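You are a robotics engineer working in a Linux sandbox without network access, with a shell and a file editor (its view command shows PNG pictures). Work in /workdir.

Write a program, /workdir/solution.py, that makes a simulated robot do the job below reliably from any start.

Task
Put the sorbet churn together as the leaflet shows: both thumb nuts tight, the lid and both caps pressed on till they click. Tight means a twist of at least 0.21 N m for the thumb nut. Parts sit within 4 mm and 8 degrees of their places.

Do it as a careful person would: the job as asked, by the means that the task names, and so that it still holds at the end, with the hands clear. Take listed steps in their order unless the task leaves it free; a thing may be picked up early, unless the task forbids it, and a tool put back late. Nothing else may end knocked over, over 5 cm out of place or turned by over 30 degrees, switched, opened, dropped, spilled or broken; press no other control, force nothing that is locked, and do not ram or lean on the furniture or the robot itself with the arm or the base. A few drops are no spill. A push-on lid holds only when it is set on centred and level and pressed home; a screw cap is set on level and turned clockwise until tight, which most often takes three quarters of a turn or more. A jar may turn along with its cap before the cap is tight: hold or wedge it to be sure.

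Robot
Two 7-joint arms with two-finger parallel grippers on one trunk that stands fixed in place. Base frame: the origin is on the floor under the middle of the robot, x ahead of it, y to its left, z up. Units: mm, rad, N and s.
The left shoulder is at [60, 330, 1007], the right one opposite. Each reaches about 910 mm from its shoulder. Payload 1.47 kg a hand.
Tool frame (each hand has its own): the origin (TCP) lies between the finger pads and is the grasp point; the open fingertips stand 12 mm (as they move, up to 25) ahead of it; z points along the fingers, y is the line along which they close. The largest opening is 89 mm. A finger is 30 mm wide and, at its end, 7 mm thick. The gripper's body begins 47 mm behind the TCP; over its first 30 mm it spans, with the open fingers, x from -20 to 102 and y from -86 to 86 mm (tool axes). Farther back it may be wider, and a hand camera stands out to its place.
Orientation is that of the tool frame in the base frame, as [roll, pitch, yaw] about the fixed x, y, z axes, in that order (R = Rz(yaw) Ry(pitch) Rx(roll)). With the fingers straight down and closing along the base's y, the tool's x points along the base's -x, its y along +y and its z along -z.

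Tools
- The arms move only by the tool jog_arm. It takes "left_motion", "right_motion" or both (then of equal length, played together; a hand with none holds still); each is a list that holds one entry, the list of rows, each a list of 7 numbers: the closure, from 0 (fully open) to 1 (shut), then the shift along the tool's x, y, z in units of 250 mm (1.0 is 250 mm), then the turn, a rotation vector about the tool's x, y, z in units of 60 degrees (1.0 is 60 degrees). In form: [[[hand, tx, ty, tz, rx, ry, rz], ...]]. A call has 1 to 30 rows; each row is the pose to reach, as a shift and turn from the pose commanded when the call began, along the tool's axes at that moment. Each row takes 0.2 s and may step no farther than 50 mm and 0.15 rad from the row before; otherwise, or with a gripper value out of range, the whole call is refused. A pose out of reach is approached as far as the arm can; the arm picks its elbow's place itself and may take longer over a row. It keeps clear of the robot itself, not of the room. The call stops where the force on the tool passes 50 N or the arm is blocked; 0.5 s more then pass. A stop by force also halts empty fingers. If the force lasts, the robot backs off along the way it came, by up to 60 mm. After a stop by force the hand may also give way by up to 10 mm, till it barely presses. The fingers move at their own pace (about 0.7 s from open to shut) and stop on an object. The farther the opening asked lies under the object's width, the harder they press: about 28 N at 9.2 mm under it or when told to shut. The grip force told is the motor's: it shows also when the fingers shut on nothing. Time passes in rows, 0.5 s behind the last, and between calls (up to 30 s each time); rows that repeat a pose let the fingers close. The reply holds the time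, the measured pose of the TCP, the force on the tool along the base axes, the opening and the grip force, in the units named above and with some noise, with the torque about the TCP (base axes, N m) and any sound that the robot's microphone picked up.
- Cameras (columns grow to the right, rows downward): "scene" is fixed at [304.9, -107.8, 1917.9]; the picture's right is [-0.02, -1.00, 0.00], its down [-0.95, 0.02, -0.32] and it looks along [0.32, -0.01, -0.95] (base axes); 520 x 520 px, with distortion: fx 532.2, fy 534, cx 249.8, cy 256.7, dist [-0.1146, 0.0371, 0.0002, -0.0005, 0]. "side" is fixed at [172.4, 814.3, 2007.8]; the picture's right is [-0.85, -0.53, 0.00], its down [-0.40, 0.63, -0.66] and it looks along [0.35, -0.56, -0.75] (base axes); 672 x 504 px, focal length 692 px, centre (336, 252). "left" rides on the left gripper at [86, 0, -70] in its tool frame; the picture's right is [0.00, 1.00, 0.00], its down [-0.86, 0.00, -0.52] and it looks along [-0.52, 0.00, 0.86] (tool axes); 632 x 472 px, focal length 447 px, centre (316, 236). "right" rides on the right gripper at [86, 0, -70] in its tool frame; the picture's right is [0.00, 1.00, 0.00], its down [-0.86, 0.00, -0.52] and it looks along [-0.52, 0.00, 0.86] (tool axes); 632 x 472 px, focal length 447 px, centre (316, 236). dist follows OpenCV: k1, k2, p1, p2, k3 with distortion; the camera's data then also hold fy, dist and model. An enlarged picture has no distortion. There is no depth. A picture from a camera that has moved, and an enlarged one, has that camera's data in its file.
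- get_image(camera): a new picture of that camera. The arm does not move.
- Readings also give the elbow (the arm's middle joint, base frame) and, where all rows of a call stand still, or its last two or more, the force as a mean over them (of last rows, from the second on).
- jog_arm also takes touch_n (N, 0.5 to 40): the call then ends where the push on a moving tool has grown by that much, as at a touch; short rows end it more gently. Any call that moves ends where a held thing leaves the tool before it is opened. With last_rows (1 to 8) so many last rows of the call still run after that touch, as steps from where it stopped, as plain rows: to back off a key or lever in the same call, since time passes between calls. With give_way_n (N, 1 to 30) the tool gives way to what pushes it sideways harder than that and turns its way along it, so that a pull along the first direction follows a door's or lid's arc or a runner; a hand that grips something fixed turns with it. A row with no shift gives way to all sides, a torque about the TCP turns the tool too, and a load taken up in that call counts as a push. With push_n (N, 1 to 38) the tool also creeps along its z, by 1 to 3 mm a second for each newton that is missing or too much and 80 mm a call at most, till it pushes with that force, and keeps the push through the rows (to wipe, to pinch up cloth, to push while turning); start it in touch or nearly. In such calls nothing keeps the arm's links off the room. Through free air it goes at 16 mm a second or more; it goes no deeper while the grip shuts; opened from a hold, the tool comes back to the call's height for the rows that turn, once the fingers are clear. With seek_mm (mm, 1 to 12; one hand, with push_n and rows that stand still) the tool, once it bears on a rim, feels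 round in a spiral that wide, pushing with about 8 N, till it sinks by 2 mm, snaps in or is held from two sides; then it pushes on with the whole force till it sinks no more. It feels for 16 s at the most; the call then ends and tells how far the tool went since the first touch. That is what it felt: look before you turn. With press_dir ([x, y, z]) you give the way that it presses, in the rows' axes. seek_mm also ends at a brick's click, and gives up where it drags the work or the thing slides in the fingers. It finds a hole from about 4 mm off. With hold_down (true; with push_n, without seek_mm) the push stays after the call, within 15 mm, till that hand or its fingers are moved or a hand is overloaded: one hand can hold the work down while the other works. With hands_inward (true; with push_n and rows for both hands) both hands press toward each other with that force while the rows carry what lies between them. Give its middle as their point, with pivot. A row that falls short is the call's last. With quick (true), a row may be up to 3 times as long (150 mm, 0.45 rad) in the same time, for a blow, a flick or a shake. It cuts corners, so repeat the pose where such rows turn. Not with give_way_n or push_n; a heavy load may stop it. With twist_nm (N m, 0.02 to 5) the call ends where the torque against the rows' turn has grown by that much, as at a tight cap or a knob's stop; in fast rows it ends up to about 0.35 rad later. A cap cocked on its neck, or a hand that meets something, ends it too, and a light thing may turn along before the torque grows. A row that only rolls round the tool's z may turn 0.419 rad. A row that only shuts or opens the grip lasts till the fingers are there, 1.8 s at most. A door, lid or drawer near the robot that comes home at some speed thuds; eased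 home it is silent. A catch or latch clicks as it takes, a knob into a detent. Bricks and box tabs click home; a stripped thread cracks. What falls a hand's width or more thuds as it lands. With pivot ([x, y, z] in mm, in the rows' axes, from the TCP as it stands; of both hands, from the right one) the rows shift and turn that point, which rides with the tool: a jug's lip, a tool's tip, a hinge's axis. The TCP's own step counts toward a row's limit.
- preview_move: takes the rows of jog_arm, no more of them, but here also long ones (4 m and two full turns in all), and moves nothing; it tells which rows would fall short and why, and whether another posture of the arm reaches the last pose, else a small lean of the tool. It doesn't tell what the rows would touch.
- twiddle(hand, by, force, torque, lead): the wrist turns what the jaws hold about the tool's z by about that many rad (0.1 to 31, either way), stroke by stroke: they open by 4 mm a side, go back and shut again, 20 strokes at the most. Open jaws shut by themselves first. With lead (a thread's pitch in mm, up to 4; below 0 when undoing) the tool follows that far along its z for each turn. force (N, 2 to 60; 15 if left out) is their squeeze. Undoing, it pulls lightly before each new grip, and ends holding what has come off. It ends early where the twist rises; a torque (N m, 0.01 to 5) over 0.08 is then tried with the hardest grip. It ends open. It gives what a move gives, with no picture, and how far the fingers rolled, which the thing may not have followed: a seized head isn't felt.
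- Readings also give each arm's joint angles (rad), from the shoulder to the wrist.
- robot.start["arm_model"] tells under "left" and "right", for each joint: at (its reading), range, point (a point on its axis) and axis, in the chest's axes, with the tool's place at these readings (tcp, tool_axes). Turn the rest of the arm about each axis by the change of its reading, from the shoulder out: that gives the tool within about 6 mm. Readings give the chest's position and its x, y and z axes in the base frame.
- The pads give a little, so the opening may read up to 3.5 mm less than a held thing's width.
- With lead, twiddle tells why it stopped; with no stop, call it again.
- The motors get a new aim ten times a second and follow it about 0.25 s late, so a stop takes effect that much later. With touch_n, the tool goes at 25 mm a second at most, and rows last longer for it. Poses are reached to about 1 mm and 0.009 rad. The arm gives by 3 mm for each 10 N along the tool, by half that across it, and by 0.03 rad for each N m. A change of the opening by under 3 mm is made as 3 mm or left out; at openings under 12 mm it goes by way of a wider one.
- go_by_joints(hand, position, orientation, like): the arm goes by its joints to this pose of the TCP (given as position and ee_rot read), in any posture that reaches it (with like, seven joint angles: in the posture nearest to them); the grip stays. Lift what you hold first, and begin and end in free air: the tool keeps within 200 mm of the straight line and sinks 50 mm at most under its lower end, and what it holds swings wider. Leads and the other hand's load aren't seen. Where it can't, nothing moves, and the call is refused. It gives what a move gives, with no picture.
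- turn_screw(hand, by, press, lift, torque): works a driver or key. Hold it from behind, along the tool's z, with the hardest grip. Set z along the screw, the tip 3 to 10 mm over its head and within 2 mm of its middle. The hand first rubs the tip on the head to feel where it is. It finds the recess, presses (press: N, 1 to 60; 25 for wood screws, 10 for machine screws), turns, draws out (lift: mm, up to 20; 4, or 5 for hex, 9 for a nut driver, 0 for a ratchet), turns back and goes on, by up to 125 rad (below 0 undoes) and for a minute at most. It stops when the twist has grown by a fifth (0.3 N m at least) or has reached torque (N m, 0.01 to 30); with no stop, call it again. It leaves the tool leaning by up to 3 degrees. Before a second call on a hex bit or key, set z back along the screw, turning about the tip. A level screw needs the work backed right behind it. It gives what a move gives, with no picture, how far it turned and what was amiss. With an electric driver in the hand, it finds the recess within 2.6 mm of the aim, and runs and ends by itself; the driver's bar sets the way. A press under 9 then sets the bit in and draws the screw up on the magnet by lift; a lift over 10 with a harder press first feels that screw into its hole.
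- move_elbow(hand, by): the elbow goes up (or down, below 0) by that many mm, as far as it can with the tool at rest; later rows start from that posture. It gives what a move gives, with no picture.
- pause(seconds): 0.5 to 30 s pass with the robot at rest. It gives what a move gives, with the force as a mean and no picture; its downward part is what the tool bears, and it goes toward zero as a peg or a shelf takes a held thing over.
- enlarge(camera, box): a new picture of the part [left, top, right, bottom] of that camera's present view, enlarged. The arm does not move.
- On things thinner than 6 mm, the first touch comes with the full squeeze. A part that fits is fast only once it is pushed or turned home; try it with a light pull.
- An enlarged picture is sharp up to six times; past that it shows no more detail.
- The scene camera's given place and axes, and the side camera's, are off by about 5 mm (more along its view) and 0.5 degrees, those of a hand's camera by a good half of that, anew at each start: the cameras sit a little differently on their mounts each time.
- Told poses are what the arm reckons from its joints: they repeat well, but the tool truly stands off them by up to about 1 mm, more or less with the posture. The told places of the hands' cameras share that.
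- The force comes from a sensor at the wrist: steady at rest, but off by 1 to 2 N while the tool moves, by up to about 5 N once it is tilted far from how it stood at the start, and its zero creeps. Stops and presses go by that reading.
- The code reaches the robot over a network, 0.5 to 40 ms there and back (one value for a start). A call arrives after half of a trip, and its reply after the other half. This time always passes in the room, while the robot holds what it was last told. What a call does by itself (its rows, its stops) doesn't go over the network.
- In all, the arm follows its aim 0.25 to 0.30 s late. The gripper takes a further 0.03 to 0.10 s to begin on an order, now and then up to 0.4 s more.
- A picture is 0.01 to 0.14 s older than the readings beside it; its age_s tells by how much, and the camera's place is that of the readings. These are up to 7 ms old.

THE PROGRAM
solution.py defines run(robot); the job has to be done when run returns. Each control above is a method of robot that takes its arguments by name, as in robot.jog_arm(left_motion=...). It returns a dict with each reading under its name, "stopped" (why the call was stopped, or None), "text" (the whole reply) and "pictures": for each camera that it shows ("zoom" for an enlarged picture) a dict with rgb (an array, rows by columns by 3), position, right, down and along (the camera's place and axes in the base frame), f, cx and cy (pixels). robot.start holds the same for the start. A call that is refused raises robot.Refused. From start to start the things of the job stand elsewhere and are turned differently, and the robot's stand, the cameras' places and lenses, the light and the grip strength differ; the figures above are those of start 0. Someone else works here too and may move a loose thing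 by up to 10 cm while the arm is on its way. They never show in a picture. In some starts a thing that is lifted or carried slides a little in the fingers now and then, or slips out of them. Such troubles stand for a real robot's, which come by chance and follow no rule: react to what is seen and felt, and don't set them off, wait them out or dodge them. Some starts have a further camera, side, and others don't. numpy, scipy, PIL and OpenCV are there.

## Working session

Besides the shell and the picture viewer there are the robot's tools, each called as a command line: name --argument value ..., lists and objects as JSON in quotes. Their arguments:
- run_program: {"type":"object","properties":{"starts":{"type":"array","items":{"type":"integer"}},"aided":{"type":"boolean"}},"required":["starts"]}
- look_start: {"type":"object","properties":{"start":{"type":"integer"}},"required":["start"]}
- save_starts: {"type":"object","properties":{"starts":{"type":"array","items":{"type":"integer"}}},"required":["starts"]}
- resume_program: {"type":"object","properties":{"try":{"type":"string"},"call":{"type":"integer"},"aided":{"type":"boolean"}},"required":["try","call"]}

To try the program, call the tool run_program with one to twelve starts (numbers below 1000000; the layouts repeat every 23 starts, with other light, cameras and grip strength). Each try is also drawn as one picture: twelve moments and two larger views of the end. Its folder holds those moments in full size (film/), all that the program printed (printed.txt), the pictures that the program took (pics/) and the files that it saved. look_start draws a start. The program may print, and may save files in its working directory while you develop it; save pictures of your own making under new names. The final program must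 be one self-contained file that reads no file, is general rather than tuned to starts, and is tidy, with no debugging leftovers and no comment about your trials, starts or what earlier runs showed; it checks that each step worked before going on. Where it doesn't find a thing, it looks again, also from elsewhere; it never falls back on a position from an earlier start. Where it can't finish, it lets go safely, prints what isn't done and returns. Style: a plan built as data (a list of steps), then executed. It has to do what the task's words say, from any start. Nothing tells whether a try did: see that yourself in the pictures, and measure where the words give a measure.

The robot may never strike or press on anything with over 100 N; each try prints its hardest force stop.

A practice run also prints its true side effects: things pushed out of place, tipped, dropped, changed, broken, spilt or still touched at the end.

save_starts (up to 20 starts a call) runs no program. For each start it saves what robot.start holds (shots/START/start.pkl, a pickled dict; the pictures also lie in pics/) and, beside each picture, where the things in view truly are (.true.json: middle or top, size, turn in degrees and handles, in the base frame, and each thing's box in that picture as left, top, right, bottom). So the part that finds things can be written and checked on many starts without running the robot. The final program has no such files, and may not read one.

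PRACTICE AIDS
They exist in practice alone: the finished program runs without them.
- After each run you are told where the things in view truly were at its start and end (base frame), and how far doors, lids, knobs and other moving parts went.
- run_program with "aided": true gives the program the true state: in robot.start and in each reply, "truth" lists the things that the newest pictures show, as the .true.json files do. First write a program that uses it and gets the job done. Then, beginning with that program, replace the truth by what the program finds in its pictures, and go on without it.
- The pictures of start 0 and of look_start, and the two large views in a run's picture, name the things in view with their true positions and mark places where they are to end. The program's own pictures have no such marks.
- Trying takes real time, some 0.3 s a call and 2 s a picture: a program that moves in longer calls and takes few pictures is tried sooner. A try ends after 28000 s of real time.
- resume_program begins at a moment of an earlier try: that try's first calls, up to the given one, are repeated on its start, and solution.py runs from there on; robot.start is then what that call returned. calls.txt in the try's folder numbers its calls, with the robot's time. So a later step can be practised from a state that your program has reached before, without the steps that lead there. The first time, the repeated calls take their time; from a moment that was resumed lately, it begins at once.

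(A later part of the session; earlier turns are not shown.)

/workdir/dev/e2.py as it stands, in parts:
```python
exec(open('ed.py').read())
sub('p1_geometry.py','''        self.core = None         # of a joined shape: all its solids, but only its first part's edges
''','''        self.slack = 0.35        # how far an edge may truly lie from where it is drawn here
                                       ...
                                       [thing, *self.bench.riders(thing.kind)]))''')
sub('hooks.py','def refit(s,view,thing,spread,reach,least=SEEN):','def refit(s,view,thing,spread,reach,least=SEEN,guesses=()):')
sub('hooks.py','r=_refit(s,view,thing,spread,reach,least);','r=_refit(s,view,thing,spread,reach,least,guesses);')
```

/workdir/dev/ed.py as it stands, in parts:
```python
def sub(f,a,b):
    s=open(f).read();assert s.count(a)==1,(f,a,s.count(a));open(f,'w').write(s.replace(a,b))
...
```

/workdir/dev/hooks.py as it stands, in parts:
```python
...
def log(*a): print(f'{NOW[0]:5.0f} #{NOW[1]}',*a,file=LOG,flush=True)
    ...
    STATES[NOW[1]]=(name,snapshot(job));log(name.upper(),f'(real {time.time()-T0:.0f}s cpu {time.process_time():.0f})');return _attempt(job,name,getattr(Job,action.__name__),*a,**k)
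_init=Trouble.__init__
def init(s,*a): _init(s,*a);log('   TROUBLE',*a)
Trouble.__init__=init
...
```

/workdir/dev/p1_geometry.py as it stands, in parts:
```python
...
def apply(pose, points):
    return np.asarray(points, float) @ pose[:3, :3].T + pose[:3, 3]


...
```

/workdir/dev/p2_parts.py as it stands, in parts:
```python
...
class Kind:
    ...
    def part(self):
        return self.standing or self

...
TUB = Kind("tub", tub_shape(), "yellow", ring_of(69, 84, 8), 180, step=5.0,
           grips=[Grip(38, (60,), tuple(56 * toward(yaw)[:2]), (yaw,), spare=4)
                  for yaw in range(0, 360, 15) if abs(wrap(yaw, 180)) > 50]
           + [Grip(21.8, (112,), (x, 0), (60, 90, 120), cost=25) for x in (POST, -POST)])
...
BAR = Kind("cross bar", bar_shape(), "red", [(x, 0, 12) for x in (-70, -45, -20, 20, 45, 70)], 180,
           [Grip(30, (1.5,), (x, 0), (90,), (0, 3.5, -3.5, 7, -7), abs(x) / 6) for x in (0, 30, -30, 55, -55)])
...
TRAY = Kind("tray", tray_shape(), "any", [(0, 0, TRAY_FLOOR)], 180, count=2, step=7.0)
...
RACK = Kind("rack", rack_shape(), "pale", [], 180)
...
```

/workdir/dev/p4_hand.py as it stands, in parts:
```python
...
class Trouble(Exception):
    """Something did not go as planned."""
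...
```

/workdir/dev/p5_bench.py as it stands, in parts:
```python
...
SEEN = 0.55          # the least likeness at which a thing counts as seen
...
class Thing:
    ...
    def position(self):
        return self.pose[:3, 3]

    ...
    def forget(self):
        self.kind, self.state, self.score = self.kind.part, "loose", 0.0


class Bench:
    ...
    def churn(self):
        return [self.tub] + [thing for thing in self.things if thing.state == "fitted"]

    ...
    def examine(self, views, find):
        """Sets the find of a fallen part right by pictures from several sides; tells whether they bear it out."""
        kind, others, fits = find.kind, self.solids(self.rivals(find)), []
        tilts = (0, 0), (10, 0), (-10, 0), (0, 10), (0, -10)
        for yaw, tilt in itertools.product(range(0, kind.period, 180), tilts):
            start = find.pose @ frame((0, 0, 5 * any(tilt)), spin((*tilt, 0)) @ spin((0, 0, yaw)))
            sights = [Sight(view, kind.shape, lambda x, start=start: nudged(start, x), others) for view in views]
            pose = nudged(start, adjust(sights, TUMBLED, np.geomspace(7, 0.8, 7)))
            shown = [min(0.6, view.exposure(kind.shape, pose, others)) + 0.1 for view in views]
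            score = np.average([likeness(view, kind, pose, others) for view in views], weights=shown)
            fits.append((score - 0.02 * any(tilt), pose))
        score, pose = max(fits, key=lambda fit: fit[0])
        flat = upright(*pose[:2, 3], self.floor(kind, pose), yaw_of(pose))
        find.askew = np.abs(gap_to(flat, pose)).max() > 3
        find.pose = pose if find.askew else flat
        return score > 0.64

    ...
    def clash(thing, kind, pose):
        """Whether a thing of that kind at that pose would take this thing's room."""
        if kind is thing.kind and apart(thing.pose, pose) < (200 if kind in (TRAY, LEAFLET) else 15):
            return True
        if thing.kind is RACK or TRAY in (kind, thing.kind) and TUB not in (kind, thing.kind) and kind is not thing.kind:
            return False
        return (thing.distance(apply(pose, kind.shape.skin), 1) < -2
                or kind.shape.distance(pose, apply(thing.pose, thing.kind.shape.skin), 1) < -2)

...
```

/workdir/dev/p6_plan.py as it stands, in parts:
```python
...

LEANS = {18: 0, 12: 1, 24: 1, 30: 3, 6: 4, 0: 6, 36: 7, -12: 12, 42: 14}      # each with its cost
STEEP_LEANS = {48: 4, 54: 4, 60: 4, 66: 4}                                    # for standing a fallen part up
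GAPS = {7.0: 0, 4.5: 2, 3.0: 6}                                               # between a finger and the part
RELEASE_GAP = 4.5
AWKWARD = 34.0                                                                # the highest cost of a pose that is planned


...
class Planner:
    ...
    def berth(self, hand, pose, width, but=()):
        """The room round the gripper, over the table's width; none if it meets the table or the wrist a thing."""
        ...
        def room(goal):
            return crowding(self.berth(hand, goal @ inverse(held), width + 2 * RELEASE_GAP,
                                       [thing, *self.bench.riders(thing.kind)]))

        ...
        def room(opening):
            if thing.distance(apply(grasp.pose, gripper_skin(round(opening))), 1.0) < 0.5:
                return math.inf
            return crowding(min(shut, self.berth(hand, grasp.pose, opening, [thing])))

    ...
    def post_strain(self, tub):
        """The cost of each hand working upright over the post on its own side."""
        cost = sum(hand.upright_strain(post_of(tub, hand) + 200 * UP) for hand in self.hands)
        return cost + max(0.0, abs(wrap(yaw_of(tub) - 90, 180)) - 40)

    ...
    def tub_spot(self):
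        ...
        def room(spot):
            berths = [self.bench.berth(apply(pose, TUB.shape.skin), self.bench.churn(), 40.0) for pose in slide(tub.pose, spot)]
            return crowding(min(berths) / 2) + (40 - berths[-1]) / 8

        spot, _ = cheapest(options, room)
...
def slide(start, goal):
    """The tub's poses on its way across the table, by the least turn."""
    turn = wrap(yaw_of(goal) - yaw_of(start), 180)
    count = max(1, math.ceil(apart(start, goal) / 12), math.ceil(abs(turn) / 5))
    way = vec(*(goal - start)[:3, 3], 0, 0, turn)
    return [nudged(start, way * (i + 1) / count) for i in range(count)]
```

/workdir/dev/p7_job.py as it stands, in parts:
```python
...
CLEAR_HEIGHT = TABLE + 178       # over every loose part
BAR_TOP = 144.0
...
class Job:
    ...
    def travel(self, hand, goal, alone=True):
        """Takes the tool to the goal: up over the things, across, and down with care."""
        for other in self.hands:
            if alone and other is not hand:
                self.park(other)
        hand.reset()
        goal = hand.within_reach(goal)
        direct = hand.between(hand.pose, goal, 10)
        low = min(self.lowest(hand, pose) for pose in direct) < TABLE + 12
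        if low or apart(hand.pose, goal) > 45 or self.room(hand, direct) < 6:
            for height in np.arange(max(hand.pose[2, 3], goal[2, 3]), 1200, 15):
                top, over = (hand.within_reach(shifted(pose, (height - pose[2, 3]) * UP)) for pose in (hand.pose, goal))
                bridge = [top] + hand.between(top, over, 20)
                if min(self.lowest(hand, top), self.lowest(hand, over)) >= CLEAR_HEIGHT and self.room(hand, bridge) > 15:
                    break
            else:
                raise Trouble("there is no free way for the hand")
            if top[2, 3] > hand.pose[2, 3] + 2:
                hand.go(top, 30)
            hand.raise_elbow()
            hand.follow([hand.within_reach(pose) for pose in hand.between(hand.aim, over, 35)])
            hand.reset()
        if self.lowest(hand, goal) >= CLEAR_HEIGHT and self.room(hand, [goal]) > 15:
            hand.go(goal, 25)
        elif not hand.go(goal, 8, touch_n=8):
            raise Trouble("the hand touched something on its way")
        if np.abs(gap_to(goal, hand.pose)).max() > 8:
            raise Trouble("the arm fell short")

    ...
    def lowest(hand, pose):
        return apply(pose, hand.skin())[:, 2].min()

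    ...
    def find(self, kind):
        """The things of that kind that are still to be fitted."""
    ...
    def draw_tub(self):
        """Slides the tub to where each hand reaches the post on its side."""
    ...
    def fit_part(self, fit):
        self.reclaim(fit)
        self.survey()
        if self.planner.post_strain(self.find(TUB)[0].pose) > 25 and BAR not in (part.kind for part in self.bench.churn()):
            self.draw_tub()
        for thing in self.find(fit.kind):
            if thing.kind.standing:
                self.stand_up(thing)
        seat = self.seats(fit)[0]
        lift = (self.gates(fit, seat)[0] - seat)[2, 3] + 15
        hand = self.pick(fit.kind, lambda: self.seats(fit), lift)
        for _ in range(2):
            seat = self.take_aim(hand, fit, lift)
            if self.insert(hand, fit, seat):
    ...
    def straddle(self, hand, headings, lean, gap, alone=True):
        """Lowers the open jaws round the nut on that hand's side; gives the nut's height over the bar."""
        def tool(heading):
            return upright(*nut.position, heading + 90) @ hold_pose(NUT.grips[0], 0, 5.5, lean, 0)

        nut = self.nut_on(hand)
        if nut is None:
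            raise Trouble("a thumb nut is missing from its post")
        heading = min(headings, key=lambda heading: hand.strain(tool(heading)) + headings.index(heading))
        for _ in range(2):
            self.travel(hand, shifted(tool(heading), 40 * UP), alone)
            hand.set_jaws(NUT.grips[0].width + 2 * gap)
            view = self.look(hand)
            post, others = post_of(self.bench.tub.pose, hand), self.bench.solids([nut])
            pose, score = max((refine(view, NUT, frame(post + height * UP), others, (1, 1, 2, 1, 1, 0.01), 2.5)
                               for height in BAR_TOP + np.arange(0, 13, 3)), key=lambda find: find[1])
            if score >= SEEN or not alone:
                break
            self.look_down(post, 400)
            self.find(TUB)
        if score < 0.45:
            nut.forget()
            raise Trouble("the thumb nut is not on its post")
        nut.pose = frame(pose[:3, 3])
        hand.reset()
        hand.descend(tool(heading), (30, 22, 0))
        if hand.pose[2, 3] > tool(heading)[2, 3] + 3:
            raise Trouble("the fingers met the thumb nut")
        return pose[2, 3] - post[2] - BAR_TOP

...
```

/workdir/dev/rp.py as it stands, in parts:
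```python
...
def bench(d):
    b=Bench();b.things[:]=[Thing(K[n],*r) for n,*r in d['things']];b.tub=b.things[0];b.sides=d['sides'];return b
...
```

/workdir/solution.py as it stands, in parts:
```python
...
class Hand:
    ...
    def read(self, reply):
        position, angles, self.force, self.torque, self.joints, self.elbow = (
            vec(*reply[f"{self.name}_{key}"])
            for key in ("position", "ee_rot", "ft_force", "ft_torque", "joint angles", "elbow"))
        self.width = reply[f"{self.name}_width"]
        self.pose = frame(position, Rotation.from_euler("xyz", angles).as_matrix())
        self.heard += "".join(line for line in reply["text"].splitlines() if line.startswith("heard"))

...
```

```bash
cd /workdir; awk '$1>=215 && $1<=305' runs/028_start3/log.txt | grep -v "refit tub" | cut -c1-200 | head -30; echo ------; awk '$1>=236 && $1<=312' runs/028_start8/log.txt | grep -v "refit tub"| cut -c1-200 | head -30; echo -----; awk '$1>=292 && $1<=355' runs/028_start0/log.txt | grep -v "refit tub"| cut -c1-200 | head -20
```

```text
  217 #81 LAID [(array([852., 292., 747.]), 0), (array([654., 326., 757.]), 90)]
  217 #81 RIGHT THUMB NUT (real 389s cpu 118)
  247 #101       seek 0s ister:0.80[0.7 0.5 0. ]
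  247 #101       seek 1s ister:0.80[0.7 0.5 0. ]
  247 #101       seek 1s ister:0.79[0.7 0.5 0. ]
  247 #101       seek 1s ister:0.79[0.7 0.5 0. ]
  247 #101       seek 5s addle:0.70[ 0.6  1.4 -0.5] yaw-6.5
  247 #101       seek 5s addle:0.70[ 0.6  1.4 -0.5] yaw-6.5
  247 #101       seek 5s addle:0.70[ 0.6  1.4 -0.5] yaw-6.5
  247 #101       seek 5s addle:0.70[ 0.6  1.4 -0.5] yaw-6.5
  247 #101       seek 0s b nut:0.00 b nut:0.96[0.2 0.1 0.5]
  247 #101       seek 0s b nut:0.00 b nut:0.96[0.2 0.1 0.5]
  247 #101       seek 0s b nut:0.00 b nut:0.96[0.2 0.1 0.5]
  247 #101       seek 0s b nut:0.00 b nut:0.78[0.2 0.1 0.5]
  247 #101       seek 0s b cap:0.97[-0.4 -0.6  0.3]
  279 #105       seek 0s b nut:0.00 b nut:0.96[0.2 0.1 0.5]
  289 #113       EXAMINE 1s thumb nut3 0.83 False [0.72, 0.5, 0.46] [653.9 327.3 744. ] False err[-0.1  1.3  0.6] yaw90.2 T90/0
  293 #116       seek 1s b nut:0.66r[-158.4 -642.4   -9.5] T90/0 b nut:0.90[ 0.1 -0.4  0.5]
  298 #120       LOST ['thumb nut']
  298 #120       seek 0s b nut:0.00r b nut:0.90[ 0.1 -0.4  0.5]
  298 #120     41s tub:0.94[ 0.2 -0.3  0.4] yaw-0.2 lid:0.94[-0.2 -0.4  0. ] s bar:0.85[-0.3 -0.7  0. ] yaw0.1  pack:1.00[ 1.1  0.1 -0.5] yaw1.2  pack:0.99[ 1.   0.3 -0.5] yaw0.8  pack:0.93[ 1.3  1.3 
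  303 #123 RIGHTED [(array([852., 292., 747.]), 0), (array([654., 326., 757.]), 90)]
  303 #123 DROP GREEN GRIP CAP (real 497s cpu 159)
------
  238 #97 LAID [(array([653., 225., 757.]), 84)]
  238 #97 RIGHT RED HUB CAP (real 422s cpu 122)
  276 #119       seek 0s tub:0.80[-1.7  0.8  0.1] yaw0.0
  276 #119       seek 0s tub:0.80[-0.   4.1  0.1] yaw0.0
  276 #119       seek 2s tub:0.93[-0.3  0.  -0. ] yaw-0.1
  276 #119       seek 2s s bar:0.73[-0.5  0.2 -0. ] yaw-0.1
  276 #119       seek 1s s bar:0.71[-0.5  0.2  0. ] yaw-0.1
  276 #119       seek 1s s bar:0.71[-0.5  0.2  0. ] yaw-0.1
  276 #119       seek 1s s bar:0.71[-0.5  0.2  0. ] yaw-0.1
  276 #119       seek 0s ister:0.83[0.7 1.2 0. ]
  276 #119       seek 1s ister:0.86[ 0.9  1.3 -0.1]
  276 #119       seek 5s addle:0.78[ 0.4  1.6 -0.5] yaw1.5
  276 #119       seek 5s addle:0.78[ 0.4  1.6 -0.5] yaw1.5
  276 #119       seek 5s addle:0.78[ 0.4  1.6 -0.5] yaw1.6
  276 #119       seek 0s b nut:0.92[-0.6 -0.3  0.5] b nut:0.81[-0.2 -0.   0.5]
  276 #119       seek 0s b nut:0.91[-0.6 -0.3  0.5] b nut:0.80[-0.2 -0.   0.5]
  276 #119       seek 0s b nut:0.91[-0.6 -0.3  0.5] b nut:0.80[-0.2 -0.   0.5]
  276 #119       seek 0s b nut:0.91[-0.6 -0.3  0.5] b nut:0.80[-0.2 -0.   0.5]
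  276 #119       seek 0s b cap:0.67[-1.9 -2.5 -5.7] T84/0
  276 #119       seek 0s b cap:0.68[-1.9 -2.6 -5.6] T84/0
  276 #119       seek 0s b cap:0.68[-1.9 -2.6 -5.6] T84/0
  276 #119       seek 0s b cap:0.62[-0.9  1.9 -5.6] T84/0
  276 #119       seek 0s  grip:0.98[-0.4 -0.5 -0. ]
  276 #119     39s tub:0.80[-0.   4.1  0. ] yaw0.0 lid:0.92[-0.4  0.4  0. ] s bar:0.71[-0.5  0.2  0. ] yaw-0.1  pack:0.89[-0.  -0.3 -0.5] yaw-5.4  pack:0.98[-0.3  0.5 -0.5] yaw0.8  pack:0.95[ 0.   0.7
  310 #122 RIGHTED [(array([653., 225., 757.]), 84)]
  310 #122 DROP WOODEN GRIP (real 516s cpu 161)
  310 #122    plan 0.2s left [841.3 221.3 784.6] h-60 t48 open36 at[0. 0.] margin25 berth10.0 score0.98 err[-0.4 -0.5  0. ]
-----
  294 #120 LAID [(array([672., 191., 751.]), 180)]
  294 #120 RIGHT GREEN GRIP CAP (real 461s cpu 125)
  328 #140       seek 5s addle:0.84[ 0.6 -0.8 -0.5] yaw-0.9
  328 #140       seek 5s addle:0.84[ 0.6 -0.8 -0.5] yaw-0.9
  328 #140       seek 5s addle:0.84[ 0.6 -0.8 -0.5] yaw-1.1
  328 #140       seek 5s addle:0.84[ 0.6 -0.8 -0.5] yaw-1.0
  328 #140       seek 0s p cap:1.00[-0.2  0.6  0.3] T180/0
  328 #140     27s tub:0.94[-0.  -0.3  0.1] yaw-2.7 lid:0.99[0.2 0.4 0. ] s bar:0.79[-0.2  0.3  0. ] yaw-0.1  pack:0.93[-0.7  0.8 -0.5] yaw0.5  pack:0.98[-0.9  0.7 -0.5] yaw-0.8  pack:0.96[-0.4  0.5 -
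  353 #143 RIGHTED [(array([672., 191., 751.]), 180)]
  353 #143 DROP CRANK (real 534s cpu 152)
  353 #143    plan 2.4s right [590.4  84.5 804.5] h110 t48 open24 at[52.  0.] margin83 berth10.0 score0.75 err[-0.3  0.1  0. ] yaw0.1
```

```bash
cd /workdir/dev; cat ed.py build.sh; ./build.sh; awk 'length>120{print FILENAME": "FNR": "length}' p[1-7]_*.py; python3 -m pyflakes ../solution.py 2>&1 | head; python3 - <<'E'
import ast,re,collections
src=open('/workdir/solution.py').read()
t=ast.parse(src)
names=[]
for n in ast.walk(t):
    if isinstance(n,(ast.FunctionDef,ast.ClassDef)): names.append(n.name)
    if isinstance(n,ast.Assign):
        for x in n.targets:
            for y in ast.walk(x):
                if isinstance(y,ast.Name): names.append(y.id)
                if isinstance(y,ast.Attribute): names.append(y.attr)
    if isinstance(n,ast.AnnAssign): names.append(n.target.id)
    if isinstance(n,(ast.Import,ast.ImportFrom)): names+= [a.asname or a.name for a in n.names]
for n in sorted(set(names)):
    if len(re.findall(r'\b'+n+r'\b',src))<2: print('unused',n)
E
```

```text
def sub(f,a,b):
    s=open(f).read();assert s.count(a)==1,(f,a,s.count(a));open(f,'w').write(s.replace(a,b))
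def cut(f,a,b,new):
    s=open(f).read();assert s.count(a)==1,(f,a,s.count(a));i=s.index(a);j=s.index(b,i+1) if b else len(s);open(f,'w').write(s[:i]+new+s[j:])
#!/bin/bash
# build.sh [hook files...]: the source parts, then any dev files
cd /workdir/dev; cat p[0-9]_*.py "$@" > ../solution.py; python3 -m py_compile ../solution.py && wc -l ../solution.py
2224 ../solution.py
p5_bench.py: 227: 121
p6_plan.py: 9: 122
p6_plan.py: 195: 128
p7_job.py: 65: 121
p7_job.py: 360: 123
python3.13: No module named pyflakes
```

```bash
cd /workdir/dev; python3 - <<'E'
exec(open('ed.py').read())
sub('p5_bench.py','''        if thing.kind is RACK or TRAY in (kind, thing.kind) and TUB not in (kind, thing.kind) and kind is not thing.kind:
            return False
''','''        pair = {kind, thing.kind}
        if thing.kind is RACK or TRAY in pair and pair - {TRAY, TUB}:
            return False
''')
sub('p5_bench.py','return score > 0.64','return score > SEEN')
sub('p6_plan.py','''LEANS = {18: 0, 12: 1, 24: 1, 30: 3, 6: 4, 0: 6, 36: 7, -12: 12, 42: 14}      # each with its cost
STEEP_LEANS = {48: 4, 54: 4, 60: 4, 66: 4}                                    # for standing a fallen part up
GAPS = {7.0: 0, 4.5: 2, 3.0: 6}                                               # between a finger and the part
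RELEASE_GAP = 4.5
AWKWARD = 34.0                                                                # the highest cost of a pose that is planned
''','''LEANS = {18: 0, 12: 1, 24: 1, 30: 3, 6: 4, 0: 6, 36: 7, -12: 12, 42: 14}      # each with its cost
STEEP_LEANS = {48: 4, 54: 4, 60: 4, 66: 4}       # for standing a fallen part up
GAPS = {7.0: 0, 4.5: 2, 3.0: 6}                  # between a finger and the part
RELEASE_GAP = 4.5
AWKWARD = 34.0                                   # the highest cost of a pose that is planned
''')
sub('p6_plan.py','''            berths = [self.bench.berth(apply(pose, TUB.shape.skin), self.bench.churn(), 40.0) for pose in slide(tub.pose, spot)]
''','''            berths = [self.bench.berth(apply(pose, TUB.shape.skin), self.bench.churn(), 40.0)
                      for pose in slide(tub.pose, spot)]
''')
sub('p7_job.py','''                if min(self.lowest(hand, top), self.lowest(hand, over)) >= CLEAR_HEIGHT and self.room(hand, bridge) > 15:
                    break
''','''                high = min(self.lowest(hand, top), self.lowest(hand, over)) >= CLEAR_HEIGHT
                if high and self.room(hand, bridge) > 15:
                    break
''')
sub('p7_job.py','''        if self.planner.post_strain(self.find(TUB)[0].pose) > 25 and BAR not in (part.kind for part in self.bench.churn()):
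            self.draw_tub()
''','''        barred = any(part.kind is BAR for part in self.bench.churn())
        if self.planner.post_strain(self.find(TUB)[0].pose) > 25 and not barred:
            self.draw_tub()
''')
sub('p7_job.py','''        if score < 0.45:
            nut.forget()
            raise Trouble("the thumb nut is not on its post")
''','''        if score < 0.45:
            if nut.position[2] > post[2] + BAR_TOP + 4:      # not yet on its thread
                nut.forget()
            raise Trouble("the thumb nut is not seen on its post")
''')
E
grep -n "def succeeds" -A9 p7_job.py; grep -n "^$" -c p3_view.py; tail -c 100 p3_view.py | od -c | tail -3; head -c 100 p4_hand.py | od -c | head -3; head -c 50 p3_view.py | od -c | head -2;  tail -c 30 p2_parts.py | od -c
```

```text
673:def succeeds(name, action, *arguments):
674-    try:
675-        action(*arguments)
676-        return True
677-    except Trouble as trouble:
678-        print(f"{name}: {trouble}")
679-        return False
680-
681-
682-def attempt(job, name, action, *arguments, tries=5):
39
0000120   )   )       <   =       k   i   n   d   .   f   a   c   i   n
0000140   g   ]  \n  \n
0000144
0000000  \n  \n   #       -   -   -   -   -   -   -   -   -   -   -   -
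0000020   -   -   -   -   -   -   -   -   -   -   -   -   -   -   -   -
*
0000000  \n   #       -   -   -   -   -   -   -   -   -   -   -   -   -
0000020   -   -   -   -   -   -   -   -   -   -   -   -   -   -   -   -
0000000   s   i   d   e   )       f   o   r       s   i   d   e       i
0000020   n       (   1   ,       -   1   )   )   ,  \n   )  \n
0000036
```

```bash
cd /workdir/dev; python3 - <<'E'
exec(open('ed.py').read())
import re
for f in ['p1_geometry.py','p2_parts.py','p3_view.py','p4_hand.py','p5_bench.py','p6_plan.py','p7_job.py']:
    s=open(f).read().strip('\n')+'\n'
    open(f,'w').write(s if f.startswith('p1') else '\n\n'+s)
sub('p7_job.py','''def succeeds(name, action, *arguments):
    try:
        action(*arguments)
        return True
    except Trouble as trouble:
        print(f"{name}: {trouble}")
        return False
''','''def succeeds(name, action, *arguments):
    """Runs the action. Whatever goes wrong in it is only told, so that the hands can still be freed."""
    try:
        action(*arguments)
        return True
    except Exception as trouble:
        print(f"{name}: {trouble}")
        return False
''')
sub('hooks.py','''_init=Trouble.__init__
''','''_succ=succeeds
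def succeeds(name,action,*a):
    def act(*a):
        try: action(*a)
        except Trouble: raise
        except Exception: log('   BUG',traceback.format_exc());raise
    return _succ(name,act,*a)
_init=Trouble.__init__
''')
E
./build.sh hooks.py; python3 -c "
import runpy;runpy.run_path('../solution.py')" ; rm -f log.txt; grep -n -B3 -A2 "^# -----" ../solution.py | head -60; rm -rf /workdir/dev_bak8; mkdir /workdir/dev_bak8; cp p[1-7]_*.py hooks.py /workdir/dev_bak8
```

```text
2339 ../solution.py
17-UP = np.array([0.0, 0.0, 1.0])
18-
19-
20:# ---------------------------------------------------------------- geometry
21-
22-def vec(*values):
--
262-    return best, least
263-
264-
265:# ------------------------------------------------------------------- parts
266-# Every part's origin is the middle of its foot; the crank's is under its hub.
267-
--
528-)
529-
530-
531:# ---------------------------------------------------------------- pictures
532-
533-HUES = {"yellow": (32, 62, 0.5), "red": (-20, 15, 0.42), "green": (80, 150, 0.36), "teal": (155, 197, 0.33),
--
797-    return [upright(0, 0, 0, yaw) for yaw in np.arange(count) * kind.period / count if abs(wrap(yaw)) <= kind.facing]
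798-
799-
800:# ------------------------------------------------------------------- hands
801-
802-OPEN = 89.0
--
1046-        self.resting = True
1047-
1048-
1049:# ------------------------------------------------------------------- bench
1050-
1051-SEEN = 0.55          # the least likeness at which a thing counts as seen
--
1315-    return nudged(frame(), x[:6]), pose, np.mean([likeness(view, TUB, pose, ()) for view in views])
1316-
1317-
1318:# ------------------------------------------------------------------ grasps
1319-
1320-LEANS = {18: 0, 12: 1, 24: 1, 30: 3, 6: 4, 0: 6, 36: 7, -12: 12, 42: 14}      # each with its cost
--
1530-    return [nudged(start, way * (i + 1) / count) for i in range(count)]
1531-
1532-
1533:# --------------------------------------------------------------------- job
1534-
1535-CLEAR_HEIGHT = TABLE + 178       # over every loose part
```

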